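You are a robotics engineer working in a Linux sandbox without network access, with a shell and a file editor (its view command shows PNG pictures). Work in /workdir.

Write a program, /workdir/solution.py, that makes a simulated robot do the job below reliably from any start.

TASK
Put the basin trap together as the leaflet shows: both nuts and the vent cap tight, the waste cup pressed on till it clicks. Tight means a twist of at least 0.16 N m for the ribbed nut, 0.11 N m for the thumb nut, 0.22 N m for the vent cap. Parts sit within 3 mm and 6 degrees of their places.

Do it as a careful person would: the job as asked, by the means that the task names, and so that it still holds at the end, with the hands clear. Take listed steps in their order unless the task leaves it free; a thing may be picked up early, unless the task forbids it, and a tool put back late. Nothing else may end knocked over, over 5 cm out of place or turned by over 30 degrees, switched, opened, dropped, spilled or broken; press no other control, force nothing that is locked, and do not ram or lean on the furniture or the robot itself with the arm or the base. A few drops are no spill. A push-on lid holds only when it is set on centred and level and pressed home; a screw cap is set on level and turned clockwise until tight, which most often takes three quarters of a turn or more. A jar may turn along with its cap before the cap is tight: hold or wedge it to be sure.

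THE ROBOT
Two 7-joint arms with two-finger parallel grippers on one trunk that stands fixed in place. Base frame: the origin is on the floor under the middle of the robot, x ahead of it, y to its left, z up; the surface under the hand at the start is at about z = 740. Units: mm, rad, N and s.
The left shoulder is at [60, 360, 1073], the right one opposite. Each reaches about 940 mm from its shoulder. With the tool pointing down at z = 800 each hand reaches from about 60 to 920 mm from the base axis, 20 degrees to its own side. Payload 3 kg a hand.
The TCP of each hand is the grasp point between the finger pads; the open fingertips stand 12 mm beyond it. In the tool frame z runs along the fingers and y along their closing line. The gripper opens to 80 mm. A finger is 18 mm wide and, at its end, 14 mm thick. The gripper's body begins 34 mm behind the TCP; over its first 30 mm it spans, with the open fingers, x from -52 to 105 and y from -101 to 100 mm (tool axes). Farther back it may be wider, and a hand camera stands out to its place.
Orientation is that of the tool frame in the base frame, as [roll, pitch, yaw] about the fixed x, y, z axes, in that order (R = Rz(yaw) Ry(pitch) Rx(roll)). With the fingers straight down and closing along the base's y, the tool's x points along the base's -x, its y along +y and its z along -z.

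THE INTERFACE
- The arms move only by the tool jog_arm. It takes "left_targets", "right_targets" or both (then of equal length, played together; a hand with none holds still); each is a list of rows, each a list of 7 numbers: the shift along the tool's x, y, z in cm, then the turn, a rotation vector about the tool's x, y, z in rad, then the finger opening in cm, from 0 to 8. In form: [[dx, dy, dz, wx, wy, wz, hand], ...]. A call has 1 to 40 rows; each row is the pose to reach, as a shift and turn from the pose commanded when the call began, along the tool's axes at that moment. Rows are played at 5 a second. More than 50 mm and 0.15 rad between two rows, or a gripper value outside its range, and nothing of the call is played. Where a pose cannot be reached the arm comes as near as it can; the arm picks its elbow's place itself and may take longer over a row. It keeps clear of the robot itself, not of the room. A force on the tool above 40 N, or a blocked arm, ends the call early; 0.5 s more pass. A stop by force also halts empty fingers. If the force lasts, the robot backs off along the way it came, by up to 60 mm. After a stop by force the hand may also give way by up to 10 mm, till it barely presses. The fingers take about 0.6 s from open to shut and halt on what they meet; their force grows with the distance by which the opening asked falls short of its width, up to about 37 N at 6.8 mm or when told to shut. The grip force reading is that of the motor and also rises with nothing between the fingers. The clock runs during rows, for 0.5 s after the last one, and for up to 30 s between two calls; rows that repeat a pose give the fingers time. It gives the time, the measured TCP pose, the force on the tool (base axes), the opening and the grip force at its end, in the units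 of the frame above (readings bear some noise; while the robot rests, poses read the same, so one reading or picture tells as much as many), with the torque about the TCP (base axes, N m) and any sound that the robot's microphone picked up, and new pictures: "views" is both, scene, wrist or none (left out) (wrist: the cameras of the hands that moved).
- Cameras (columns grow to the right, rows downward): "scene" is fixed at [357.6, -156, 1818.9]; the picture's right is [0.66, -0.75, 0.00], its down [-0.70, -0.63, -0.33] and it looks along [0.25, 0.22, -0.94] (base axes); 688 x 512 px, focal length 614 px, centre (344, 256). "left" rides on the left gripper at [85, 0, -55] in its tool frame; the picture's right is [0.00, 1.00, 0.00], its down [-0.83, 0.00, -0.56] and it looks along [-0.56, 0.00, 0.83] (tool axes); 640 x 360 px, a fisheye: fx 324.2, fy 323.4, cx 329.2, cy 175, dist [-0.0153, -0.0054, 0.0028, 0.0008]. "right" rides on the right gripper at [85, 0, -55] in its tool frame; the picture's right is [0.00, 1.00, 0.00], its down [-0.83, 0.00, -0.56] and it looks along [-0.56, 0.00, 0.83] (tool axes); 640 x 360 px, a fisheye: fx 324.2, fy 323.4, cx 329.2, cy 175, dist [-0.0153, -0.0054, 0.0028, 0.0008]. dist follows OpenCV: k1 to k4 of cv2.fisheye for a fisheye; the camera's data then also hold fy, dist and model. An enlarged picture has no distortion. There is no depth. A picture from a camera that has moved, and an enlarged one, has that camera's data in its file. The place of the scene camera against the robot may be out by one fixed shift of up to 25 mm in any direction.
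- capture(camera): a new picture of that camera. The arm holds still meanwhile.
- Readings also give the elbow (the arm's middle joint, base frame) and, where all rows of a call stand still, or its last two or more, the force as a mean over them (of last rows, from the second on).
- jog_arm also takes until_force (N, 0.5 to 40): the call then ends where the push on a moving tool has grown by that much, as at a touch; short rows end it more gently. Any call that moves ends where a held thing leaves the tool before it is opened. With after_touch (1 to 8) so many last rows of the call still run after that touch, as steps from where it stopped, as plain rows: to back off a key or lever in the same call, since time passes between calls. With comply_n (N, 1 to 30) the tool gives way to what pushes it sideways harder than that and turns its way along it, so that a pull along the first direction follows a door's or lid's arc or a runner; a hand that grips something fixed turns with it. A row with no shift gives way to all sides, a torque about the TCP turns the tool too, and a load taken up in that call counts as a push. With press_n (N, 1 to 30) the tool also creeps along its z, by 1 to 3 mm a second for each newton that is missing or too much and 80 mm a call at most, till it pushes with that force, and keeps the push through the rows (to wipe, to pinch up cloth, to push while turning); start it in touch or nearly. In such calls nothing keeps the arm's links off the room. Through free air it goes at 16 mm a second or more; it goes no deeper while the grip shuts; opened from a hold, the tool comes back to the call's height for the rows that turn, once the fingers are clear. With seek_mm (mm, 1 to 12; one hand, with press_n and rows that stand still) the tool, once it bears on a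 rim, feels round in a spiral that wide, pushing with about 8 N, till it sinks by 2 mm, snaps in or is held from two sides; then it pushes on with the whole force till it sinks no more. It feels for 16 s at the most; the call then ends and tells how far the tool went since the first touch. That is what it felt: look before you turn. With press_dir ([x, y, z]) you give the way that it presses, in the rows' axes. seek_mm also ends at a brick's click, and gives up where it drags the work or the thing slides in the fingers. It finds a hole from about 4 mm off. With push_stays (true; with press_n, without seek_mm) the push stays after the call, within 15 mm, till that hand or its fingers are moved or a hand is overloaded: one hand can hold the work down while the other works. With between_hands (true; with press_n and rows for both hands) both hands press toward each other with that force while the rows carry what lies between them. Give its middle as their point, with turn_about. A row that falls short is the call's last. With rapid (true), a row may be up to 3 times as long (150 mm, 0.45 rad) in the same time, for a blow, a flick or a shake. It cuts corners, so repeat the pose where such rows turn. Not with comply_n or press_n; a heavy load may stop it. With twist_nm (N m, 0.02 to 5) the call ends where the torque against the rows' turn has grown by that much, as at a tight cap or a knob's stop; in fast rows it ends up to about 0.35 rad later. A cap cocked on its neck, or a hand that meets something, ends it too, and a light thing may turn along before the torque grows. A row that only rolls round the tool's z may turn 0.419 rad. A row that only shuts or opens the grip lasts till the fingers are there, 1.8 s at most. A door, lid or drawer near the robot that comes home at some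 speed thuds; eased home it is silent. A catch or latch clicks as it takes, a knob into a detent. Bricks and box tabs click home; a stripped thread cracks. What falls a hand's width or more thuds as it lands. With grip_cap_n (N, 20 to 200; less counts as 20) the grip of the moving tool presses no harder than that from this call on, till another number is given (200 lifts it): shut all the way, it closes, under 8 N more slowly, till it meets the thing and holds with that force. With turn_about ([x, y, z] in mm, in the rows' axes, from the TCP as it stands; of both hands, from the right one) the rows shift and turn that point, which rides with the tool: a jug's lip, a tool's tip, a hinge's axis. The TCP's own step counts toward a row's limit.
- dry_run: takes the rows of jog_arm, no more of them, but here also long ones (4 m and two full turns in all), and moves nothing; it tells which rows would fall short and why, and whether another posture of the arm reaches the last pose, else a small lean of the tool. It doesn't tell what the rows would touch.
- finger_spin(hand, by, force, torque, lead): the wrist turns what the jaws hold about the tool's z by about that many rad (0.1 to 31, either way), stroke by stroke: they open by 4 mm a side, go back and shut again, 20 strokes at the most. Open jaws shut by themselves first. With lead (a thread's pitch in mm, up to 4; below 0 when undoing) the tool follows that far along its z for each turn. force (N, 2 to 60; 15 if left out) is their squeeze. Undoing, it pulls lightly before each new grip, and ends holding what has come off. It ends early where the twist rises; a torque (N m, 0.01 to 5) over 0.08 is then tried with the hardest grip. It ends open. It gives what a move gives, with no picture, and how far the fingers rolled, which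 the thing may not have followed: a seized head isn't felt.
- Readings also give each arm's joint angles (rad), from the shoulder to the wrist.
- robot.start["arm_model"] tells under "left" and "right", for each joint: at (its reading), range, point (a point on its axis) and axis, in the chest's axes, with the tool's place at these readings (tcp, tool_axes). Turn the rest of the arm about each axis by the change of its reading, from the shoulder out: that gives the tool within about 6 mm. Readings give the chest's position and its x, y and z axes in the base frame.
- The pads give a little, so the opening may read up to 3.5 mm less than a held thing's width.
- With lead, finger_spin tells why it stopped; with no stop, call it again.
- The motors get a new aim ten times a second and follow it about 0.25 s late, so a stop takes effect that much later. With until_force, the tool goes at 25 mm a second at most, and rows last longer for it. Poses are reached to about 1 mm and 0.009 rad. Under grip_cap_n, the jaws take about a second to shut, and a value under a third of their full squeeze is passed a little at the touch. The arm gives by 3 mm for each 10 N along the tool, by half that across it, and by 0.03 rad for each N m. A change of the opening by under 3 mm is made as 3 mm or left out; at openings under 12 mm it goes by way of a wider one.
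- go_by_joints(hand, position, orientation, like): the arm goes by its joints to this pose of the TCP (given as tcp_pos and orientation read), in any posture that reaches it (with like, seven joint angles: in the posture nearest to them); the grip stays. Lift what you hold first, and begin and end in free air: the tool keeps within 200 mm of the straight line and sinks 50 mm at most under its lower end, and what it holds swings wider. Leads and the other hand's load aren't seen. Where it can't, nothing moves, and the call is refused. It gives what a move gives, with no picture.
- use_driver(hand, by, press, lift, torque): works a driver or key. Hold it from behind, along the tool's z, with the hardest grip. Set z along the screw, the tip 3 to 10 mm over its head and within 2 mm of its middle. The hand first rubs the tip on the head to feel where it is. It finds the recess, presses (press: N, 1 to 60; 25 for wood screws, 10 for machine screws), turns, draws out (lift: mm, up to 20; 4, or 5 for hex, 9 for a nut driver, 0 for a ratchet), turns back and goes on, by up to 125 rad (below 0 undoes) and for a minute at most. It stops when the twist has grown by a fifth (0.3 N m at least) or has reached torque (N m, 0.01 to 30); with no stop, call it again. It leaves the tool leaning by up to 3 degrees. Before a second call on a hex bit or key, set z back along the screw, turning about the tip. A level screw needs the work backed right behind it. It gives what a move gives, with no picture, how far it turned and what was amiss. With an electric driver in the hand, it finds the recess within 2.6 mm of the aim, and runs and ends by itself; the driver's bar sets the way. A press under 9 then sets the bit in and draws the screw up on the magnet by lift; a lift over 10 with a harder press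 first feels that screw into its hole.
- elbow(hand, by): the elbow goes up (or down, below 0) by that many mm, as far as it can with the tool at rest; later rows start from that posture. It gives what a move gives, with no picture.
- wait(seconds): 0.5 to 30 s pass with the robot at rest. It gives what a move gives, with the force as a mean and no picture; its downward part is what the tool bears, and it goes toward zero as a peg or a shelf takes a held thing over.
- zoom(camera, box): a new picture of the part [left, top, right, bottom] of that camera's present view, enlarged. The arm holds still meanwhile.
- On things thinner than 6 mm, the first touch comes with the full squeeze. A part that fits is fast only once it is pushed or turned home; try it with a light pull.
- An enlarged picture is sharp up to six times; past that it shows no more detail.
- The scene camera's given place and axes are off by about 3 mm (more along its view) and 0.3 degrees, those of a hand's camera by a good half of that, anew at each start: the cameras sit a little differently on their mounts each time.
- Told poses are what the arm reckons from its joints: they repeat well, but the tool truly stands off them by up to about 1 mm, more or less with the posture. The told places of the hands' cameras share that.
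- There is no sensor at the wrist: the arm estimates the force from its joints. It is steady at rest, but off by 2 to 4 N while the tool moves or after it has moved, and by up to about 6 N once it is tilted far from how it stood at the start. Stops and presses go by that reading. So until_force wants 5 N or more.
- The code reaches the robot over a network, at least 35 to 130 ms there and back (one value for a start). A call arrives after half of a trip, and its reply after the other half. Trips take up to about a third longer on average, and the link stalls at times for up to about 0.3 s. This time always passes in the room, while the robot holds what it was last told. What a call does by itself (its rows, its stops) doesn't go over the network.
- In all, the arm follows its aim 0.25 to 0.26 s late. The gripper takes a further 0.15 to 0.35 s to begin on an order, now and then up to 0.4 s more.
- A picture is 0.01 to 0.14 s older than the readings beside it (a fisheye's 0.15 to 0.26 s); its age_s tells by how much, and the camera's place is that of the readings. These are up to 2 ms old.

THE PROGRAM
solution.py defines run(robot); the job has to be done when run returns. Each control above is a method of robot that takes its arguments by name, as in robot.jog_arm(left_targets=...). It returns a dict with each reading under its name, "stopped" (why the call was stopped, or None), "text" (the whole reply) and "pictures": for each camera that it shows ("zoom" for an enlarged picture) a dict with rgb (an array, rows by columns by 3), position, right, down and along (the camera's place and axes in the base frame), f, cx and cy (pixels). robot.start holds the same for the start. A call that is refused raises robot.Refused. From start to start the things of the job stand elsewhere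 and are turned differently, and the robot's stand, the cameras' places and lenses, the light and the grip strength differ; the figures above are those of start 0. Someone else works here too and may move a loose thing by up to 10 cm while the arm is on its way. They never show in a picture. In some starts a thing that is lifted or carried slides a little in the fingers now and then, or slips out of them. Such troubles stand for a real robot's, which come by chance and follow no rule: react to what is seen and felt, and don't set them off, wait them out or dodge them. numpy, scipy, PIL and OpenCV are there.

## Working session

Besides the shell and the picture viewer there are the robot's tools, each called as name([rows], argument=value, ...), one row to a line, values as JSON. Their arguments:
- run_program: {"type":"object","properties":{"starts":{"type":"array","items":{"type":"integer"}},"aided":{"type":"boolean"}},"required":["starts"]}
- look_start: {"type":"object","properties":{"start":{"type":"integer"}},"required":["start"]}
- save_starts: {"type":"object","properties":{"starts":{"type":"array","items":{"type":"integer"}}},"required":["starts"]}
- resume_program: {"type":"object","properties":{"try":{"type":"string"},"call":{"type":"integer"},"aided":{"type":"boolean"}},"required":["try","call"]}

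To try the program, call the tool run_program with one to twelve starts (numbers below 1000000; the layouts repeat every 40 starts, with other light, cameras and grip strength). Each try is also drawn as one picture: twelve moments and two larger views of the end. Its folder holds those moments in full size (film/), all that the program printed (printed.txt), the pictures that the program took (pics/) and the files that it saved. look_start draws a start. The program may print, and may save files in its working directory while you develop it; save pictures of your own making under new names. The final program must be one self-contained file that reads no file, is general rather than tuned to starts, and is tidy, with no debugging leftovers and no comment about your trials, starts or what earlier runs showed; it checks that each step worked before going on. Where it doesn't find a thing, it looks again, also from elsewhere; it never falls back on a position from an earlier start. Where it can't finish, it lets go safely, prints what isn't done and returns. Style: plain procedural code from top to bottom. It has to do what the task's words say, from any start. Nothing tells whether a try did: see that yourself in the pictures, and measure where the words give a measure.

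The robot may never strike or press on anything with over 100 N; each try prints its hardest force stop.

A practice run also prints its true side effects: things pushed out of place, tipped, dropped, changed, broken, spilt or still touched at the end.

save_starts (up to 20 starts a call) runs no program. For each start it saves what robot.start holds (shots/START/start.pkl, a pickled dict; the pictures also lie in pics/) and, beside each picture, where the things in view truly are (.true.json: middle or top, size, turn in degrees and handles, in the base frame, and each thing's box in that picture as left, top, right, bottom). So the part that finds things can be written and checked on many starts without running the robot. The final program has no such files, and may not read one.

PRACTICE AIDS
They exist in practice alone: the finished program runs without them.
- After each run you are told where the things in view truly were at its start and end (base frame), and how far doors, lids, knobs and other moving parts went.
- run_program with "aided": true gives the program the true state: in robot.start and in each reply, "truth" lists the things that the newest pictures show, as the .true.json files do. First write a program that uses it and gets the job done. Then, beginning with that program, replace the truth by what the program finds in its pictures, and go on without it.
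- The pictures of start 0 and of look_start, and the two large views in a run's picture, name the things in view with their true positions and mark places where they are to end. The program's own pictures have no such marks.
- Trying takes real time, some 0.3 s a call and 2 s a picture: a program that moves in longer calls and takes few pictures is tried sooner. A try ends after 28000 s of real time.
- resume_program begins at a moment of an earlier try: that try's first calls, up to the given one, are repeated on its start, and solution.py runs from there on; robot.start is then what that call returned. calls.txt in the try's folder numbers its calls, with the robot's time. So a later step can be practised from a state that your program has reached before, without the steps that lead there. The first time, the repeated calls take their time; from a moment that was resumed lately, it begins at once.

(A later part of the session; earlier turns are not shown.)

```bash
cd /workdir; cat src/30_motion* src/40_survey*
```

```text
# ---------------------------------------------------------------- moving and looking

ARMS = {hand: {'bias': np.zeros(3), 'lens_shift': np.zeros(3), 'opening': 80.0, 'holds': None}
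        for hand in ('left', 'right')}
FIXTURES = {}  # trap, board and leaflet: (middle of the foot, yaw)
PARTS = {}  # the necks, and each part that has been seen and isn't held: (foot, axis)
LAST_SEEN = {}  # each part whose place is in doubt: where to look for it first
MOUNTED = []
PUSHED = []
CLICKS = []


class Trouble(Exception):
    """A step did not go as it should."""


def note(reply):
    """Keeps the readings of a reply."""
    for hand, arm in ARMS.items():
        if hand + '_tcp_pos' in reply:
            at = reply[hand + '_tcp_pos'] + arm['bias']
            if np.linalg.norm(at - arm.get('at', 0)) > 0.3:
                arm['aim'] = at
            arm['at'] = at
            arm['axes'] = Rotation.from_euler('xyz', reply[hand + '_orientation']).as_matrix()
            arm['width'] = reply[hand + '_width']
            arm['force'] = np.array(reply[hand + '_ft_force'], float)
            arm['joints'] = np.array(reply[hand + '_joint angles'], float)
    if 'snap' in str(reply.get('heard')) or 'click' in str(reply.get('heard')):
        CLICKS.append(reply['heard'])
    return reply


def read_start(robot):
    note(robot.start)
    for hand, arm in ARMS.items():
        lens = {key: value for key, value in robot.start['pictures'][hand].items() if key != 'rgb'}
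        for key in ('right', 'down', 'along'):
            lens[key] = lens[key] @ arm['axes']
        lens['position'] = (lens['position'] - arm['at']) @ arm['axes']
        model = {key: np.array(value, float) for key, value in robot.start['arm_model'][hand].items()}
        for key in ('point', 'axis', 'tcp', 'tool_axes'):
            model[key] = model[key] @ robot.start['chest axes']
        for key in ('point', 'tcp'):
            model[key] += robot.start['chest position']
        arm.update(model=model, shoulder=model['point'][0], lens=lens)


def tool_axes(yaw, lean=0.0):
    """Fingers down. At yaw 0 the camera is on the robot's side; a lean above 0 swings the fingertips away from it."""
    return turn(UP * yaw) @ np.diag([-1.0, 1.0, -1.0]) @ turn([0, -lean, 0])


def bearing(hand, at):
    """The direction in which points lie from the hand's shoulder."""
    offset = at - ARMS[hand]['shoulder']
    return np.arctan2(offset[..., 1], offset[..., 0])


def easy_yaw(hand, at):
    """The yaw of a tool over this point that has the wrist in the middle of its range."""
    model = ARMS[hand]['model']
    return bearing(hand, at) - model['axis'][6] @ model['tool_axes'][2] * model['range'][6].mean()


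def heading(hand, at, axes):
    """The tool's yaw, counted so that it runs on without a jump over the whole range of the wrist."""
    middle = easy_yaw(hand, at)
    return middle + (np.arctan2(-axes[..., 0, 1], axes[..., 1, 1]) - middle + np.pi) % (2 * np.pi) - np.pi


def poses_between(hand, start, end, step):
    """Tool poses along a straight line, so many mm apart at most. The wrist turns the way that is open to it."""
    yaw = heading(hand, *end) - heading(hand, *start)
    tip = Rotation.from_matrix(start[1].T @ turn(-UP * yaw) @ end[1]).as_rotvec()
    count = int(max(np.linalg.norm(end[0] - start[0]) / step, (abs(yaw) + np.linalg.norm(tip)) / 0.14)) + 1
    return [(start[0] + (end[0] - start[0]) * s, turn(UP * yaw * s) @ start[1] @ turn(tip * s))
            for s in np.arange(1, count + 1) / count]


def follow(robot, hand, poses, **options):
    """Takes the tool through these poses, one a row. Gives the reason if it was stopped on the way.

    Rows count from the pose last commanded (the aim), round which the measured one scatters."""
    arm = ARMS[hand]
    while poses:
        turned = np.cumsum([np.linalg.norm(a[1] - b[1]) for a, b in zip([(0, arm['axes'])] + poses, poses)])
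        count = min(np.searchsorted(turned, 4.0), 40)
        batch, poses = poses[:count], poses[count:]
        rows = [[*map(float, (at - arm['aim']) @ arm['axes'] / 10),
                 *map(float, Rotation.from_matrix(arm['axes'].T @ axes).as_rotvec()), arm['opening'] / 10]
                for at, axes in batch]
        reply = note(robot.jog_arm(**{hand + '_targets': rows}, **{key: value for key, value in options.items() if value}))
        if arm['holds'] and ('left the tool' in (reply['stopped'] or '') or arm['width'] < 0.4 * arm['holds']['width']):
            raise lost(hand)
        miss = arm['at'] - batch[-1][0]
        if reply['stopped'] or ('out of reach' in reply['text'] and np.linalg.norm(miss) > 4):
            return reply['stopped'] or 'out of reach'
        if np.linalg.norm(miss) < 2.5:
            arm['aim'] = batch[-1][0] + 0.35 * miss


def lost(hand):
    """Notes that a part has slipped out of a hand, and gives the trouble to raise."""
    arm = ARMS[hand]
    name, arm['holds'] = arm['holds']['name'], None
    LAST_SEEN[name] = arm['at']
    return Trouble(f'the {TITLE[name]} slipped out of the fingers')


def move(robot, hand, at=None, axes=None, opening=None, step=30.0, rest=0, **options):
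    """Moves the tool in a straight line by so many mm a row, then rests for some rows. Gives the reason of a stop."""
    arm = ARMS[hand]
    goal = arm['at'] if at is None else at, arm['axes'] if axes is None else axes
    if opening is not None:
        arm['opening'] = float(np.clip(opening, 0, 80))
    return follow(robot, hand, poses_between(hand, (arm['at'], arm['axes']), goal, step) + [goal] * rest, **options)


def load_pose(hand):
    """The foot and the axis of the part that a hand holds."""
    arm = ARMS[hand]
    return arm['at'] + arm['axes'] @ arm['holds']['foot'], arm['axes'] @ arm['holds']['axis']


def hand_camera(hand):
    """The data of a hand's camera where it is now."""
    arm = ARMS[hand]
    camera = dict(arm['lens'], position=arm['at'] + arm['axes'] @ (arm['lens']['position'] + arm['lens_shift']))
    for key in ('right', 'down', 'along'):
        camera[key] = arm['axes'] @ camera[key]
    return camera


def box_corners(x, y, z):
    return np.array([(a, b, c) for a in x for b in y for c in z], float)


def finger_mask(picture, at, axes, width):
    """What a hand's own fingers cover in its picture."""
    mask, gap = np.zeros(picture['rgb'].shape[:2], np.uint8), width / 2
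    pad = box_corners((-10.5, 10.5), (gap - 1.5, gap + 16), (-12, 12.5))
    shank = np.vstack([box_corners((-11, 11), (gap + 5, gap + 17), [-10]),
                       box_corners((-12, 12), (gap + 14, gap + 29), [-36])])
    for side in (-1, 1):
        for corners in (pad, shank):
            paint_hull(mask, picture, at + (corners * [1, side, 1]) @ axes.T)
    return mask


def close_up(robot, hand, points, margin):
    """An enlarged picture of these points with so many mm round them; what stands before them is marked as hidden."""
    arm, camera = ARMS[hand], hand_camera(hand)
    pixels = project(camera, points)
    border = margin * camera['f'] / np.linalg.norm(points.mean(0) - camera['position'])
    low, high = np.maximum(pixels.min(0) - border, 0), np.minimum(pixels.max(0) + border, [640, 360])
    if (high - low).min() < 12:
        raise Trouble('the place is out of view')
    picture = dict(robot.zoom(camera=hand, box=[int(v) for v in (*low, *high)])['pictures']['zoom'])
    picture['position'] = picture['position'] + arm['axes'] @ arm['lens_shift'] + arm['bias']
    picture['hidden'] = finger_mask(picture, arm['at'], arm['axes'], arm['width'])
    if points[:, 2].min() < TABLE + 40 and not arm['holds']:
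        hide_fixtures(picture, points[:, 2].max() - TABLE)
        middle, eye = points.mean(0)[:2], picture['position'][:2]
        for name, (foot, axis) in PARTS.items():
            place = middle_of(name, foot, axis)[:2]
            if np.linalg.norm(place - middle) > 15 and np.linalg.norm(place - eye) < np.linalg.norm(middle - eye):
                paint_hull(picture['hidden'], picture, hull_points(name, foot, axis))
    return picture


def stack_under(name, foot):
    """The neck and the mounted parts that share this part's place, each with the height of its foot over this one's."""
    return [(other, PARTS[other][0][2] - foot[2]) for other in ('inlet', 'vent', *MOUNTED)
            if other != name and np.linalg.norm((PARTS[other][0] - foot)[:2]) < 10]


def measure(robot, hand, name, foot, axis=UP, sideways=3.0, above=-12, **search):
    """The fit of a part or a neck to an enlarged picture."""
    holds = ARMS[hand]['holds']
    picture = close_up(robot, hand, hull_points(name, foot, axis, above), sideways + 3)
    if holds and holds['name'] != name:
        paint_hull(picture['hidden'], picture, hull_points(holds['name'], *load_pose(hand)))
    return fit_part(picture, name, foot, axis, sideways, above=above, stack=stack_under(name, foot), **search)


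# ---------------------------------------------------------------- finding things in wide pictures

# log(green / red), log(green / blue) and log(green), each less that of the table top: middles, then spreads.
COLOURS = {
    'table': ((0, 0, -0.1), (0.09, 0.08, 0.45)),
    'white': ((-0.25, -0.18, 0.3), (0.06, 0.07, 0.45)),
    'dark': ((-0.31, -0.08, -1.15), (0.11, 0.14, 0.42)),
    'wood': ((-0.47, 0.19, 0), (0.1, 0.13, 0.45)),
    'blue': ((-0.1, -0.58, -0.35), (0.16, 0.17, 0.4)),
    'red': ((-1.05, 0.08, -0.5), (0.22, 0.16, 0.4)),
    'green': ((0.3, 0.42, 0.0), (0.16, 0.15, 0.45)),
    'yellow': ((-0.43, 1.15, 0.1), (0.17, 0.36, 0.5)),
}
LOOKS = {'pipe': ('white', 'dark', 'blue'), 'washer': ('blue',), 'nut': ('white', 'dark'), 'ring': ('red',),
         'seat': ('green',), 'float': ('yellow',), 'cap': ('white', 'dark'), 'cup': ('white', 'dark', 'yellow'),
         'gasket': ('dark',), 'strainer': ('white', 'dark'), 'thumb': ('yellow',), 'cover': ('white', 'dark')}

# The things that stay on the table are told by patches seen from above: colour, height, x and y ranges, weight.
# Their x points away from the robot and their y to its left.
PATCHES = {
    'trap': [('wood', 12, (-50, 50), (-110, 110), 2), ('wood', 12, (-62, 62), (-122, 122), -1),
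             ('white', 100, (-18, 18), (-125, 62), 2), ('white', 100, (-30, 30), (-137, 74), -1)],
    'board': [('wood', 11, (-30, 30), (-145, 145), 2), ('wood', 11, (-40, 40), (-155, 155), -1),
              ('table', 11, (-30, 30), (-145, 145), -2), ('table', 11, (-40, 40), (-155, 155), 1)],
    'leaflet': [('table', 0, (-116, -96), (-210, 210), 1), ('table', 0, (-96, -76), (-210, 210), -1),
                ('white', 0, (-96, -76), (-210, 210), 0.5),
                ('table', 40, (-86, -46), (-230, 230), 1), ('table', 40, (-86, -46), (-210, 210), -1.5)],
}
# Their solid blocks: x, y and z ranges.
BLOCKS = {
    'trap': [((-50, 50), (-110, 110), (0, 12)), ((-33, 33), (-51, 51), (0, 59)), ((-20, 20), (25, 66), (0, 122)),
             ((-22, 22), (-132, -45), (76, 128)), ((-20, 20), (-66, -25), (0, 145))],
    'board': [((-30, 30), (-145, 145), (0, 17))],
    'leaflet': [((-96 + 0.5 * z, 97), (-210, 210), (z, z + 5)) for z in range(0, 265, 5)],
}
CELL = 3.0
GRID = np.stack(np.meshgrid(np.arange(240, 1200, CELL), np.arange(-760, 860, CELL), indexing='ij'), -1)
BARE = np.zeros(GRID.shape[:2], bool)  # where the table top has been seen


def placed(name, points):
    """Points of a fixture's own frame in the base frame."""
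    middle, yaw = FIXTURES[name]
    return middle + np.asarray(points, float) @ turn(UP * yaw).T


def ground(point):
    """The height of what a part would lie on at this place."""
    for name in ('trap', 'board'):
        middle, yaw = FIXTURES[name]
        x, y, z = BLOCKS[name][0]
        if (np.abs((point - middle) @ turn(UP * yaw))[:2] < [x[1], y[1]]).all():
            return TABLE + z[1]
    return TABLE


def tint_of(rgb):
    light = np.log(cv2.GaussianBlur(rgb.astype(np.float32), (0, 0), 0.6) + 10)
    return np.dstack([light[..., 1] - light[..., 0], light[..., 1] - light[..., 2], light[..., 1]])


def table_tint(rgb):
    """The tint that the green table top has in a wide picture."""
    tint = tint_of(rgb)
    greenish = (tint[..., 0] > 0.12) & (tint[..., 1] > 0.03)
    return np.median(tint[greenish] if greenish.any() else tint.reshape(-1, 3), 0)


def colour_maps(rgb, table):
    """For each colour, how likely each pixel is to be of it."""
    tint = tint_of(rgb) - table
    near = {colour: (1 + (((tint - np.float32(middle)) / np.float32(spread)) ** 2).sum(2) / 6) ** -5
            for colour, (middle, spread) in COLOURS.items()}
    total = sum(near.values()) + 1e-5
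    return {colour: m / total for colour, m in near.items()}


def colour_share(picture, table, name, fit):
    """How much of what a close picture should show of a part has the part's colour."""
    frame = swing(UP, fit.axis)
    points = SKIN[name].reshape(-1, 3)[::3]
    points = points[in_sight(points, (picture['position'] - fit.foot) @ frame, [(name, 0), *stack_under(name, fit.foot)])]
    small = cv2.resize(picture['rgb'], None, fx=0.25, fy=0.25, interpolation=cv2.INTER_AREA)
    colours = colour_maps(small, table)
    u, v = np.clip(project(picture, fit.foot + points @ frame.T) / 4, 0, np.array(small.shape[1::-1]) - 1).astype(int).T
    shown = picture['hidden'][4 * v, 4 * u] == 0
    return sum(colours[colour][v, u] for colour in LOOKS[name]) @ shown / (shown.sum() + 1)


def as_view(picture, hand_at, hand_axes, width):
    """A hand's wide picture with its colour maps; what the hand itself covers is marked as hidden."""
    view = dict(picture, colours=colour_maps(picture['rgb'], table_tint(picture['rgb'])))
    view['hidden'] = cv2.dilate(finger_mask(view, hand_at, hand_axes, width), np.ones((9, 9), np.uint8))
    view['hidden'][-36:] = 1
    view['hidden'][:, :16] = 1
    view['hidden'][:, -16:] = 1
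    return view


def from_above(views, colours, z):
    """How much of these colours the views show, on the whole, at each cell of the level z."""
    points = np.dstack([GRID, np.full(GRID.shape[:2], z)])
    total, count = 0, 0.05
    for view in views:
        levels = view.setdefault('levels', {})
        if z not in levels:
            pixels = project(view, points).astype(np.float32)
            steep = unit(view['position'] - points)[..., 2].astype(np.float32)
            levels[z] = pixels, steep ** 4 * cv2.remap(1 - view['hidden'], pixels, None, cv2.INTER_NEAREST)
        pixels, weight = levels[z]
        total = total + weight * cv2.remap(sum(view['colours'][c] for c in colours), pixels, None, cv2.INTER_LINEAR)
        count = count + weight
    return total / count


def find_fixture(views, name, allowed):
    """The foot's middle, the yaw and the fit (0 to 1) of the place among the allowed cells that suits a fixture best."""
    patches = PATCHES[name]
    maps = {(colour, z): from_above(views, [colour], TABLE + z) for colour, z, *_ in patches}
    reach = np.arange(-84, 85) * CELL
    x, y = np.meshgrid(reach, reach, indexing='ij')
    best = -1, None, None
    for yaw in np.radians(np.arange(-40, 41, 2)):
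        u, v = x * np.cos(yaw) + y * np.sin(yaw), y * np.cos(yaw) - x * np.sin(yaw)
        kernels = {key: np.zeros(x.shape, np.float32) for key in maps}
        for colour, z, (u0, u1), (v0, v1), weight in patches:
            inside = np.minimum(np.minimum(u - u0, u1 - u), np.minimum(v - v0, v1 - v))
            kernels[colour, z] += weight * np.clip(inside / CELL + 0.5, 0, 1)
        score = sum(cv2.filter2D(maps[key], -1, kernels[key], borderType=cv2.BORDER_CONSTANT) for key in maps)
        score = np.where(allowed, score / sum(np.maximum(k, 0).sum() for k in kernels.values()), -1)
        if score.max() > best[0]:
            best = float(score.max()), np.r_[GRID.reshape(-1, 2)[score.argmax()], TABLE], yaw
    return best[1], best[2], best[0]


def hide_fixtures(view, above=0.0):
    """Marks as hidden what the trap's body, the parts on it and the leaflet cover in a view, from this height upward."""
    for name in MOUNTED:
        paint_hull(view['hidden'], view, hull_points(name, *PARTS[name]))
    for name, blocks in (('trap', BLOCKS['trap'][1:]), ('leaflet', BLOCKS['leaflet'])):
        for x, y, (low, high) in blocks:
            cuts = np.linspace(*y, 7)
            for piece in zip(cuts, cuts[1:]) if high > above else ():
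                paint_hull(view['hidden'], view, placed(name, box_corners(x, piece, (max(low, above), high))))
    view['levels'] = {}


def outline_fit(views, name, foot, axis):
    """Shifts a part over the table to where its outline best bounds its colour in all views. Gives the foot and the fit."""
    rings = foot + SKIN[name] @ swing(UP, axis).T
    middle = middle_of(name, foot, axis)
    shifts = np.array([(x, y, 0) for x in range(-14, 15) for y in range(-14, 15)], float)
    total, count = np.zeros(len(shifts)), 0.15
    for view in views:
        pixels = project(view, rings)
        low, high = pixels.min((0, 1)).astype(int) - 4, pixels.max((0, 1)).astype(int) + 6
        if (low < -20).any() or (high > [660, 380]).any():
            continue
        shape = np.zeros((high - low)[::-1], np.uint8)
        cv2.polylines(shape, np.round((pixels - low) * 16).astype(np.int32), True, 1, shift=4)
        shape = cv2.morphologyEx(shape, cv2.MORPH_CLOSE, np.ones((2, 2), np.uint8), anchor=(0, 0))
        inner = (shape - 0.2 * cv2.erode(shape, np.ones((7, 7), np.uint8))).astype(np.float32)
        outer = (cv2.dilate(shape, np.ones((7, 7), np.uint8)) - shape).astype(np.float32)
        size, centre = tuple(int(n) for n in high - low + 60), tuple(float(c) for c in (low + high - 1) / 2)
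        seen = cv2.getRectSubPix(1 - view['hidden'].astype(np.float32), size, centre)
        seen[:max(0, 30 - low[1])] = 0
        colour = seen * cv2.getRectSubPix(sum(view['colours'][c] for c in LOOKS[name]), size, centre)
        sums = [cv2.matchTemplate(m, band / band.sum(), cv2.TM_CCORR) for band in (inner, outer) for m in (colour, seen)]
        u, v = np.clip(project(view, middle + shifts) - project(view, middle) + 30.5, 0, 60).astype(int).T
        inside, inside_seen, outside, outside_seen = (s[v, u] for s in sums)
        weight = (inside_seen * outside_seen) * unit(view['position'] - middle)[2] ** 2
        total += weight * (inside / (inside_seen + 0.01) - outside / (outside_seen + 0.01))
        count = count + weight
    best = np.argmax(total / count)
    return foot + shifts[best], float((total / count)[best])


def likely_places(views, name):
    """Places on the table where a spot of the part's colour and size stands out."""
    r = np.hypot(*np.mgrid[-16:17, -16:17]) * CELL
    spot = (r <= RADIUS[name]) & (r >= (BORE[name] if name in RINGS else 0))
    halo = (r <= RADIUS[name] + 15) & ~spot
    spots = cv2.filter2D(from_above(views, LOOKS[name], TABLE + 18), -1, spot / spot.sum() - halo / halo.sum())
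    on_table = cv2.GaussianBlur(from_above(views, ('table', 'wood'), TABLE), (0, 0), 35 / CELL) > 0.25
    peaks = np.flatnonzero((spots == cv2.dilate(spots, np.ones((11, 11), np.uint8))) & (spots > 0.08) & on_table)
    places = [GRID.reshape(-1, 2)[k] for k in peaks[np.argsort(-spots.ravel()[peaks])][:14]]
    return [np.r_[place, ground(np.r_[place, 0])] for place in places]


def find_parts(views, names):
    """Shares the spots in the views out among these parts. Gives foot, axis and fit of each part that gets one."""
    places, found = [], {}
    for row, name in enumerate(names):
        for place in likely_places(views, name):
            foot, fit = outline_fit(views, name, place, UP)
            column = next((k for k, other in enumerate(places) if np.linalg.norm((other - foot)[:2]) < 19), len(places))
            if name in PARTS and fit > 0.3 and np.linalg.norm(PARTS[name][0] - foot) < 12:
                fit += 0.15
            if fit > 0.3 and fit > found.get((row, column), (0, 0, 0))[2]:
                found[row, column] = foot, UP, fit
                places += [foot] * (column == len(places))
    fits = np.zeros((len(names), len(places)))
    for key, (foot, axis, fit) in found.items():
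        fits[key] = fit
    return {names[key[0]]: found[key] for key in zip(*linear_sum_assignment(-fits ** 2)) if key in found}


def likely_poses(views, name):
    """For each spot of the views that may be this part, standing or fallen, its poses there; the likeliest come first."""
    axes = [leaning(tilt, towards) for tilt in ((0, 0.5, 1) if name in RINGS else set(RESTS[name]))
            for towards in (np.radians(np.arange(0, 360, 30)) if np.sin(tilt) > 0.1 else [0])]
    others = [middle_of(other, *PARTS[other]) for other in STEPS if other in PARTS and other not in LAST_SEEN]
    spots = []
    for place in likely_places(views, name):
        if all(np.linalg.norm((place - other)[:2]) > 19 for other in others):
            poses = []
            for axis in axes:
                foot, fit = outline_fit(views, name, laid(name, place, axis), axis)
                foot, fit = outline_fit(views, name, foot, axis) if fit > 0.2 else (foot, fit)
                if all(np.linalg.norm((middle_of(name, foot, axis) - other)[:2]) > 19 for other in others):
                    poses.append((foot, axis, fit))
            spots.append(sorted(poses, key=lambda pose: -pose[2]))
    return sorted((poses for poses in spots if poses and poses[0][2] > 0.25), key=lambda poses: -poses[0][2])
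```

```bash
cd /workdir; cat src/50_reach* src/60_look* src/65_search*
```

```text
# ---------------------------------------------------------------- reach and clearance

def chain(hand, joints):
    """For rows of joint angles: the points and the directions of the joints' axes, and the tool's place and axes."""
    model = ARMS[hand]['model']
    spin, shift = np.tile(np.eye(3), (len(joints), 1, 1)), np.zeros((len(joints), 3))
    points, directions = [], []
    for k in range(7):
        points.append(spin @ model['point'][k] + shift)
        directions.append(spin @ model['axis'][k])
        spin = turn(directions[k] * (joints[:, k] - model['at'][k])[:, None]) @ spin
        shift = points[k] - spin @ model['point'][k]
    return np.stack(points, 1), np.stack(directions, 1), spin @ model['tcp'] + shift, spin @ model['tool_axes'].T


def solve_joints(hand, ats, axes, joints):
    """Joint angles for tool poses, sought from the given ones, and how far each set stays from the joints' ends."""
    low, high = ARMS[hand]['model']['range'].T
    for damping in np.geomspace(100, 3, 30):
        points, directions, at, frames = chain(hand, joints)
        miss = np.c_[ats - at, 300 * Rotation.from_matrix(axes @ frames.transpose(0, 2, 1)).as_rotvec()]
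        rates = np.concatenate([np.cross(directions, at[:, None] - points), 300 * directions], 2)
        step = rates @ np.linalg.solve(rates.transpose(0, 2, 1) @ rates + damping ** 2 * np.eye(6), miss[..., None])
        joints = np.clip(joints + np.clip(step[..., 0], -0.4, 0.4), low, high)
    leeway = np.minimum(joints - low, high - joints).min(1)
    return joints, np.where(np.linalg.norm(miss, axis=1) < 0.5, leeway, -1)


def box_skin(x, y, z, step):
    """Points on the faces of a box."""
    sides = [np.linspace(a, b, int(np.ceil((b - a) / step)) + 1) for a, b in (x, y, z)]
    grid = np.stack(np.meshgrid(*sides), -1).reshape(-1, 3)
    return grid[((grid == grid.min(0)) | (grid == grid.max(0))).any(1)]


# The gripper's body, its camera and the last two links in the tool frame, and the lower half of a ball.
HAND = np.vstack([*[box_skin((-x, x), (-101, 101), (z, z), 11)
                    for x, z in zip(np.linspace(21, 30, 6), np.linspace(-33, -100, 6))],
                  box_skin((-52, -26), (-17, 17), (-90, -49), 12), box_skin((26, 76), (-14, 14), (-95, -60), 14),
                  [88, 0, -57] + box_skin((-13, 13), (-13, 13), (-13, 13), 9) @ turn([0, 0.59, 0]),
                  box_skin((-33, 33), (44, 92), (-157, -106), 16), box_skin((-12, 12), (-101, -44), (-150, -106), 16),
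                  *[circle(45 if z > -160 else 49, z, 24) for z in range(-106, -300, -24)]])
BALL = np.vstack([circle(np.sin(a), -np.cos(a), int(3 + 22 * np.sin(a))) for a in np.arange(0.1, 1.6, 0.28)])
# The forearm as balls: how far back from the wrist, how far toward the robot's middle, and the radius.
FOREARM = np.array([(0, -5, 58), (0, 40, 56), (0, 80, 56), (50, 85, 46), (95, 80, 40), (140, 70, 40), (190, 50, 46),
                    (240, 20, 58), (290, 0, 62), (340, 0, 64), (390, 0, 70)])
# The angle of the elbow at which the arm is longest.
STRAIGHT = 0.48


def tool_points(opening, holds=None):
    """Points all over the hand, its fingers and what they hold, in the tool frame."""
    gap = opening / 2
    finger = np.vstack([box_skin((-9, 9), (gap, gap + 15), (-12, 12), 5),
                        box_skin((-11, 11), (gap + 5, gap + 28), (-34, -22), 8)])
    load = [hull_points(holds['name'], holds['foot'], holds['axis'])] if holds else []
    return np.vstack([HAND, finger, finger * [1, -1, 1], *load])


def arm_points(hand, joints, tool):
    """Points all over the tool and under the forearm, for rows of joint angles."""
    points, directions, at, axes = chain(hand, joints)
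    sign = np.sign(ARMS[hand]['shoulder'][1])
    middles = points[:, 4:5] + sign * FOREARM[:, :2] @ (directions[:, 4:6] * [[1], [-1]])
    balls = middles[:, :, None] + FOREARM[:, 2, None, None] * BALL
    return np.concatenate([at[:, None] + tool @ axes.transpose(0, 2, 1), balls.reshape(len(joints), -1, 3)], 1)


def within_reach(hand, ats, axes):
    """Places of the tool, drawn in where the arm would be fully stretched, and how many mm it is short of that."""
    model = ARMS[hand]['model']
    shoulder, elbow, wrist = model['point'][[0, 3, 5]]
    offset, pointing = model['tool_axes'] @ (model['tcp'] - wrist), axes[..., 2]
    line = ats - offset[2] * pointing - shoulder
    line -= np.hypot(*offset[:2]) * unit(line - pointing * (line * pointing).sum(-1, keepdims=True))
    spare = np.linalg.norm(elbow - shoulder) + np.linalg.norm(wrist - elbow) - np.linalg.norm(line, axis=-1)
    return ats + unit(line * [1, 1, 0]) * 1.1 * np.minimum(spare - 3, 0)[..., None], spare


def elbow_up(hand, ats, axes):
    """The arm's usual posture for tool poses, and how far it stays from the joints' ends."""
    model = ARMS[hand]['model']
    roll = model['axis'][6] @ model['tool_axes'][2]
    seeds = np.tile([0, 0.5, 0, 1.7, 0, 0.94, 0], (len(ats), 1))
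    seeds[:, 0] = bearing(hand, ats) * model['axis'][0][2]
    seeds[:, 6] = (bearing(hand, ats) - heading(hand, ats, axes)) * roll
    return solve_joints(hand, within_reach(hand, ats, axes)[0], axes, seeds)


def cells_of(points):
    """The rows and columns of the grid that lie under these points."""
    cells = np.clip(np.round((points[..., :2] - GRID[0, 0]) / CELL), 0, np.array(GRID.shape[:2]) - 1).astype(np.int32)
    return cells[..., 0], cells[..., 1]


def heights(parts, skip=()):
    """The height of the fixtures and of these parts at each cell."""
    solids = [placed(name, box_corners(*block)) for name in FIXTURES if name not in skip for block in BLOCKS[name]]
    for name, (foot, axis) in parts.items():
        rims = hull_points(name, foot, axis).reshape(-1, 20, 3)
        solids += [] if name in skip else list(np.concatenate([rims, np.roll(rims, 1, 0)], 1))
    field = np.full(GRID.shape[:2], TABLE, np.float32)
    for points in sorted(solids, key=lambda solid: solid[:, 2].max()):
        cv2.fillConvexPoly(field, cv2.convexHull(np.stack(cells_of(points)[::-1], 1)), float(points[:, 2].max()))
    return field


def widened(field, margin):
    size = 2 * round(margin / CELL) + 1
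    return cv2.dilate(field, cv2.getStructuringElement(cv2.MORPH_ELLIPSE, (size, size)))


def room(points, field, floor):
    """How many mm, up to 21, each set of points keeps from all that stands out of the floor; -1 if it meets something."""
    cells, kept = cells_of(points), np.full(len(points), -1.0)
    for margin in (0, 3, 6, 9, 15, 21):
        tops = widened(field, margin)[cells]
        kept[(points[..., 2] >= np.where(tops > floor + 0.5, tops + min(margin, 9), floor)).all(1)] = margin
    return kept


def share_in_view(hand, ats, axes, points, field):
    """For each of these tool poses, the share of the points that the hand's camera sees over what stands about."""
    eyes = ats + axes @ ARMS[hand]['lens']['position']
    rays = points + (eyes[:, None, None] - points) * np.linspace(0.08, 0.8, 16)[:, None, None]
    return (rays[..., 2] > field[cells_of(rays)]).all(1).mean(1)


def ease(hand, ats, axes, tool, field, floor, least_spare=4.0):
    """How well the arm stands at each of these tool poses; below 0 it can't, or it comes too near something."""
    (joints, leeway), spare = elbow_up(hand, ats, axes), within_reach(hand, ats, axes)[1]
    kept = room(arm_points(hand, joints, tool), field, floor)
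    twist = np.abs(heading(hand, ats, axes) - easy_yaw(hand, ats))
    merit = 10 + np.sqrt(np.clip(kept, 0, 15)) * 2 + np.sqrt(np.clip(spare, 0, 64)) - 0.4 * twist ** 2
    return np.where((kept >= 3) & (spare > least_spare) & (leeway > 0.03) & (twist < 2.55), merit, -1)


Pose = namedtuple('Pose', 'hand at axes ease')


def easiest(poses):
    """The easiest of these poses; None if the arm can take none of them."""
    return max((pose for pose in poses if pose.ease >= 0), key=lambda pose: pose.ease, default=None)


def poses_over(hand, at, tool, field, floor, least_spare, aside=0.0):
    """The choices of holding the tool straight down at a place, or so far from it along the tool's y, all round."""
    frames = np.array([tool_axes(easy_yaw(hand, at) + yaw) for yaw in np.linspace(-2.2, 2.2, 23)])
    ats = at + aside * frames[..., 1]
    return [Pose(hand, *choice) for choice in zip(ats, frames, ease(hand, ats, frames, tool, field, floor, least_spare))]


def resting_pose(hand):
    shoulder = ARMS[hand]['shoulder']
    return shoulder + [290, 70 * np.sign(shoulder[1]), 50], tool_axes(0)


def go_by_joints(robot, hand, at, axes, joints):
    """Takes a hand to a pose in the posture nearest to these joint angles. Tells whether the robot found a way."""
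    position, orientation = (at - ARMS[hand]['bias']).tolist(), Rotation.from_matrix(axes).as_euler('xyz').tolist()
    try:
        note(robot.go_by_joints(hand=hand, position=position, orientation=orientation, like=joints.tolist()))
    except robot.Refused:
        return False
    return True


def raise_elbow(robot, hand):
    """The elbow drifts sideways as the wrist turns. This brings it back up, where it is clear of the room."""
    joints = ARMS[hand]['joints']
    shoulder, elbow, wrist = chain(hand, joints[None])[0][0, [0, 3, 5]]
    drift = angle_between(unit(np.cross(wrist - shoulder, elbow - shoulder)), unit(np.cross(wrist - shoulder, UP)))
    if drift > 0.3 and joints[3] > STRAIGHT:
        note(robot.elbow(hand=hand, by=200))


def bend_elbow(robot, hand):
    """An arm that is stretched past straight doesn't find back by itself. This bends it and draws the hand in a little."""
    arm = ARMS[hand]
    if arm['joints'][3] < STRAIGHT:
        at, seed = arm['at'] + 25 * unit(arm['shoulder'] - arm['at']) + UP * 10, arm['joints'].copy()
        seed[3] = 2 * STRAIGHT
        go_by_joints(robot, hand, at, arm['axes'], solve_joints(hand, at[None], arm['axes'][None], seed[None])[0][0])


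def park(robot, hand):
    """Takes a hand up and to its own side, with the arm in its usual posture."""
    at, axes = resting_pose(hand)
    joints = elbow_up(hand, at[None], axes[None])[0][0]
    if np.linalg.norm(ARMS[hand]['at'] - at) > 70:
        pass_over(robot, hand, at, axes)
        if np.abs(ARMS[hand]['joints'] - joints).max() > 0.25:
            go_by_joints(robot, hand, at, axes, joints)


def travel(robot, hand, at, axes, opening=None):
    """Takes a hand to a pose, with the other one out of the way."""
    for other in ARMS:
        if other != hand and 'steadies' not in ARMS[other]:
            park(robot, other)
    pass_over(robot, hand, at, axes, opening)


def pass_over(robot, hand, at, axes, opening=None):
    """Takes a hand to a pose, or as near as it reaches, along a path that rises over whatever stands between.

    A part is carried no higher than need be."""
    arm = ARMS[hand]
    poses = [(arm['at'], arm['axes'])] + poses_between(hand, (arm['at'], arm['axes']), (at, axes), 25)
    ats, frames = (np.array(column) for column in zip(*poses))
    if arm['holds']:
        ats[1:-1, 2] = ats[:, 2].min()
    tool = np.vstack([tool_points(width, arm['holds']) for width in {arm['width'], opening or arm['width']}])
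    points = arm_points(hand, elbow_up(hand, ats, frames)[0], tool)
    levels = ats[:, 2] + np.maximum(widened(heights(PARTS), 27)[cells_of(points)] + 15 - points[..., 2], 0).max(1)
    index = np.arange(len(levels))
    levels = (levels - 36 * np.maximum(np.abs(index[:, None] - index) - 1, 0)).max(1)
    ats[:, 2] = np.minimum(np.maximum.accumulate(levels), np.maximum.accumulate(levels[::-1])[::-1])
    path = list(zip(within_reach(hand, ats, frames)[0], frames))
    at = within_reach(hand, at, axes)[0]
    stopped = ats[0, 2] > arm['at'][2] + 2 and move(robot, hand, *path[0])
    arm['opening'] = arm['opening'] if opening is None else opening
    path = [(arm['at'], arm['axes']), *path[1:]]
    rows = [pose for start, end in zip(path, path[1:]) for pose in poses_between(hand, start, end, 45)] + path[-1:]
    stopped = stopped or follow(robot, hand, rows + poses_between(hand, path[-1], (at, axes), 15) + [(at, axes)] * 3)
    if stopped:
        bend_elbow(robot, hand)
        raise Trouble(f'the {hand} hand did not get through: {stopped}')
    raise_elbow(robot, hand)


# ---------------------------------------------------------------- looking over the table

def look_at(robot, spots):
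    """Wide views of these spots of the table, each by the hand on its side."""
    views = []
    for x, y in sorted(spots, key=lambda spot: (spot[1] < 0, spot)):
        hand = 'right' if y < 0 else 'left'
        arm = ARMS[hand]
        offset = np.array([max(x - 50, 340), np.clip(y, -560, 600)]) - arm['shoulder'][:2]
        at = np.r_[arm['shoulder'][:2] + offset * min(1, 700 / np.linalg.norm(offset)), 1100]
        travel(robot, hand, at, tool_axes(0, np.arctan2(x - at[0] + 60, 450) - 0.59), 80)
        picture = robot.capture(camera=hand)['pictures'][hand]
        arm.setdefault('table tint', table_tint(picture['rgb']))
        picture = dict(picture, position=picture['position'] + arm['axes'] @ arm['lens_shift'] + arm['bias'])
        views.append(as_view(picture, arm['at'], arm['axes'], arm['width']))
    return views


def table_spots(rows, columns):
    """Spots of the table, given from the trap."""
    middle = FIXTURES['trap'][0]
    return [(middle[0] + x, middle[1] + y) for x in rows for y in columns]


def note_parts(views):
    """Brings the places of the loose parts up to date with what these views show. Those that have moved are in doubt."""
    for view in views:
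        hide_fixtures(view)
    shown = from_above(views, COLOURS, TABLE) > 0.85
    names = [name for name in STEPS if name not in MOUNTED and (name not in PARTS or shown[cells_of(PARTS[name][0])])]
    found = find_parts(views, names)
    for name in names:
        if name in PARTS and (name not in found or np.linalg.norm(found[name][0] - PARTS[name][0]) > 12):
            LAST_SEEN[name] = (found.get(name) or PARTS[name])[0]
        if name in found and (name in LAST_SEEN or name not in PARTS):
            PARTS[name] = found[name][:2]


def survey(robot):
    """Finds the trap, the board, the leaflet and the parts."""
    views = []
    for spots in ([(x, y) for x in (550, 770) for y in (-170, 170)],
                  [(x, y) for x in (430, 660, 900) for y in (-330, 0, 330)]):
        views += look_at(robot, spots)
        middle, yaw, fit = find_fixture(views, 'trap', True)
        if fit > 0.35:
            break
    else:
        raise Trouble('the trap is not to be seen')
    FIXTURES['trap'] = middle, yaw
    distance = np.linalg.norm(GRID - middle[:2], axis=-1)
    for rows, columns in (((-90, 130), (-400, 450)), ((-170, 40, 250), (-300, 0, 300, 560))):
        views += look_at(robot, table_spots(rows, columns))
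        FIXTURES['trap'] = find_fixture(views, 'trap', distance < 40)[:2]
        FIXTURES['board'] = find_fixture(views, 'board', distance > 150)[:2]
        FIXTURES['leaflet'] = find_fixture(views, 'leaflet', (GRID[..., 0] > middle[0] + 120) & (distance < 550))[:2]
        note_parts(views)
        LAST_SEEN.clear()
        if all(name in PARTS for name in STEPS):
            break
    BARE[:] = from_above(views, ['table'], TABLE) > 0.6
    for name in STEPS:
        if name not in PARTS:
            LAST_SEEN[name] = middle
    PARTS['inlet'], PARTS['vent'] = ((rim, UP) for rim in placed('trap', [(0, 45, 125), (0, -45, 145)]))


def calibrate(robot, hand):
    """Finds how a hand's camera sits on its mount, by looking at one thing from three sides."""
    arm = ARMS[hand]
    for name in sorted(PARTS, key=lambda name: (name in STEPS, np.linalg.norm(PARTS[name][0] - arm['shoulder']))):
        foot = PARTS[name][0]
        at = foot + UP * (HEIGHT[name] + 55)
        frames = np.array([tool_axes(easy_yaw(hand, at) + yaw) for yaw in (1.7, 0, -1.7)])
        if name in RINGS or ease(hand, np.tile(at, (3, 1)), frames, tool_points(80), heights(PARTS), TABLE).min() < 0:
            continue
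        sights = []
        for axes in frames:
            travel(robot, hand, at, axes, 80)
            sights.append((arm['axes'], measure(robot, hand, name, foot, sideways=9, depth=7, above=-10)))
        rows = np.vstack([np.c_[np.eye(2), -axes[:2, :2]] for axes, fit in sights])
        seen = np.array([fit.foot for axes, fit in sights])
        answer = np.linalg.lstsq(rows, seen[:, :2].ravel(), rcond=None)[0]
        if min(fit.share for axes, fit in sights) > 0.7 and np.abs(rows @ answer - seen[:, :2].ravel()).max() < 0.7:
            arm['lens_shift'] = np.r_[answer[2:], seen[:, 2].mean() - foot[2]]
            return
    raise Trouble(f'the {hand} camera could not be set right')


def viewpoints(name, foot, axis=UP):
    """The easiest pose of each hand over a place from which it sees a part there, the easier one first."""
    at, field = middle_of(name, foot, axis), heights(PARTS)
    at[2] = max(hull_points(name, foot, axis)[:, 2].max() + 45, widened(field, 30)[cells_of(at)] - 15)
    poses = [easiest(poses_over(hand, at, tool_points(80), field, TABLE, -20)) for hand in ARMS]
    return {pose.hand: pose for pose in sorted(filter(None, poses), key=lambda pose: -pose.ease)}


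def measure_necks(robot):
    """Measures the necks with each hand that gets over them, and makes the hands agree on where they are."""
    measured = []
    for hand, arm in ARMS.items():
        for neck in sorted(('inlet', 'vent'), key=lambda neck: neck not in measured):
            pose = viewpoints(neck, PARTS[neck][0]).get(hand)
            if not pose or (neck in measured and arm['bias'].any()):
                continue
            travel(robot, hand, pose.at, pose.axes, 80)
            fit = measure(robot, hand, neck, PARTS[neck][0], sideways=9, depth=2)
            if fit.share < 0.7:
                raise Trouble(f'the {TITLE[neck]} is not where it seemed to be')
            off = (fit.foot - PARTS[neck][0]) * [1, 1, 0]
            if neck in measured:
                arm.update(bias=-off, at=arm['at'] - off, aim=arm['aim'] - off)
            else:
                PARTS[neck] = PARTS[neck][0] + off, UP
                measured.append(neck)
    if len(measured) < 2:
        raise Trouble('the trap is out of reach')
    middle, across = (PARTS['inlet'][0] + PARTS['vent'][0]) / 2, PARTS['inlet'][0] - PARTS['vent'][0]
    FIXTURES['trap'] = np.r_[middle[:2], TABLE], np.arctan2(-across[0], across[1])


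# ---------------------------------------------------------------- looking for a part that has gone astray

def forget(name):
    """Notes that a part isn't where it was thought to be, and gives the trouble to raise."""
    foot, axis = PARTS.pop(name)
    LAST_SEEN[name] = middle_of(name, foot, axis)
    return Trouble(f'the {TITLE[name]} is not where it should be')


def look_alikes(name, fit, eye):
    """The two poses of a ring that show much the same outline from one place."""
    middle = middle_of(name, fit.foot, fit.axis)
    sight = unit(eye - middle)
    return [(middle - axis * HEIGHT[name] / 2, axis) for axis in (fit.axis, 2 * sight * (sight @ fit.axis) - fit.axis)]


def examine(robot, hand, name, guesses):
    """The fit that a close picture bears out best, starting from these guesses at a part's foot and axis; None if none."""
    picture = close_up(robot, hand, np.vstack([hull_points(name, *guess) for guess in guesses]), 12)
    fits = [fit_part(picture, name, foot, axis, 8, 5, tilt, -99, stack_under(name, foot))
            for foot, axis in guesses for tilt in ((0, 0.3) if level(axis) else (0.3,))]
    if name in RINGS and not on_neck(name, guesses[0][0]):
        fits += [fit_part(picture, name, foot, axis, 5, 12, 0.2, -99, stack_under(name, foot))
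                 for foot, axis in look_alikes(name, max(fits, key=lambda fit: fit.support), picture['position'])]
    for fit in sorted(fits, key=lambda fit: -fit.support):
        if (fit.share > 0.72 and hull_points(name, fit.foot, fit.axis)[:, 2].min() > TABLE - 5
                and colour_share(picture, ARMS[hand]['table tint'], name, fit) > 0.35):
            return fit


def found(name, fit):
    foot, axis = fit.foot, fit.axis
    if name in RINGS and axis[2] < 0:
        foot, axis = foot + axis * HEIGHT[name], -axis
    PARTS[name] = foot, axis
    LAST_SEEN.pop(name)


def find_on_neck(robot, name):
    """Looks for a part on its neck, from where it belongs up to where it may have caught."""
    step = STEPS[name]
    rim = PARTS[step.neck][0]
    guesses = [(rim + UP * z, UP) for z in np.arange(step.home, max(step.set_on, step.home) + 12, 8)]
    if name in RINGS:
        for towards in np.radians(np.arange(0, 360, 45)):
            axis = leaning(0.45, towards)
            guesses.append((rim + UP * (step.set_on - 5) + 2 * axis * [1, 1, 0], axis))
    for pose in viewpoints(name, rim + UP * step.set_on).values():
        travel(robot, pose.hand, pose.at, pose.axes, 80)
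        fit = examine(robot, pose.hand, name, guesses)
        if fit:
            return fit


def best_view(name, foot, axis):
    """The pose from which a hand sees most of a loose part, from as near as may be; None if no hand gets over it."""
    points, field, poses = hull_points(name, foot, axis), heights(PARTS), []
    for hand in ARMS:
        for rise in (45, 85, 125, 165):
            at = np.r_[middle_of(name, foot, axis)[:2], points[:, 2].max() + rise]
            for pose in (pose for pose in poses_over(hand, at, tool_points(80), field, TABLE, -20) if pose.ease >= 0):
                share = share_in_view(hand, pose.at[None], pose.axes[None], points, field)[0]
                poses.append(pose._replace(ease=pose.ease + 30 * share + (165 - rise) / 10))
    return easiest(poses)


def find_on_table(robot, name, spots):
    """Looks for a part, standing or fallen, in wide views of these spots, and then closely where it seems to be."""
    views = look_at(robot, spots)
    note_parts(views)
    PARTS.pop(name, None)
    for poses in likely_poses(views, name)[:3]:
        guesses = [(foot, axis) for k, (foot, axis, fit) in enumerate(poses) if k < 3 or level(axis)]
        guesses += [(foot + axis * HEIGHT[name], -axis) for foot, axis in guesses if not level(axis)]
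        pose = best_view(name, *guesses[0])
        if pose:
            travel(robot, pose.hand, pose.at, pose.axes, 80)
            fit = examine(robot, pose.hand, name, guesses)
            if fit:
                middle = middle_of(name, fit.foot, fit.axis)
                rests = laid(name, np.r_[middle[:2], ground(middle)], fit.axis)
                return fit._replace(foot=rests) if abs(rests[2] - fit.foot[2]) < 3 else fit


def search(robot, name):
    """Looks for a part where it was last seen, then all over the table, each time from other places."""
    x, y = place = LAST_SEEN[name][:2]
    shift = CHANCE.uniform(-70, 70, 2)
    PARTS.pop(name, None)
    at_neck = np.linalg.norm(place - PARTS[STEPS[name].neck][0][:2]) < 60 and all(n in MOUNTED for n in steps_before(name))
    fit = (at_neck and find_on_neck(robot, name)
           or find_on_table(robot, name, [(x - 70, y - 70), (x - 70, y + 70), (x + 110, y)])
           or find_on_table(robot, name, table_spots(shift[0] + [-120, 110], shift[1] + [-500, -170, 170, 500])))
    if not fit:
        raise Trouble(f'the {TITLE[name]} is not to be seen')
    found(name, fit)
```

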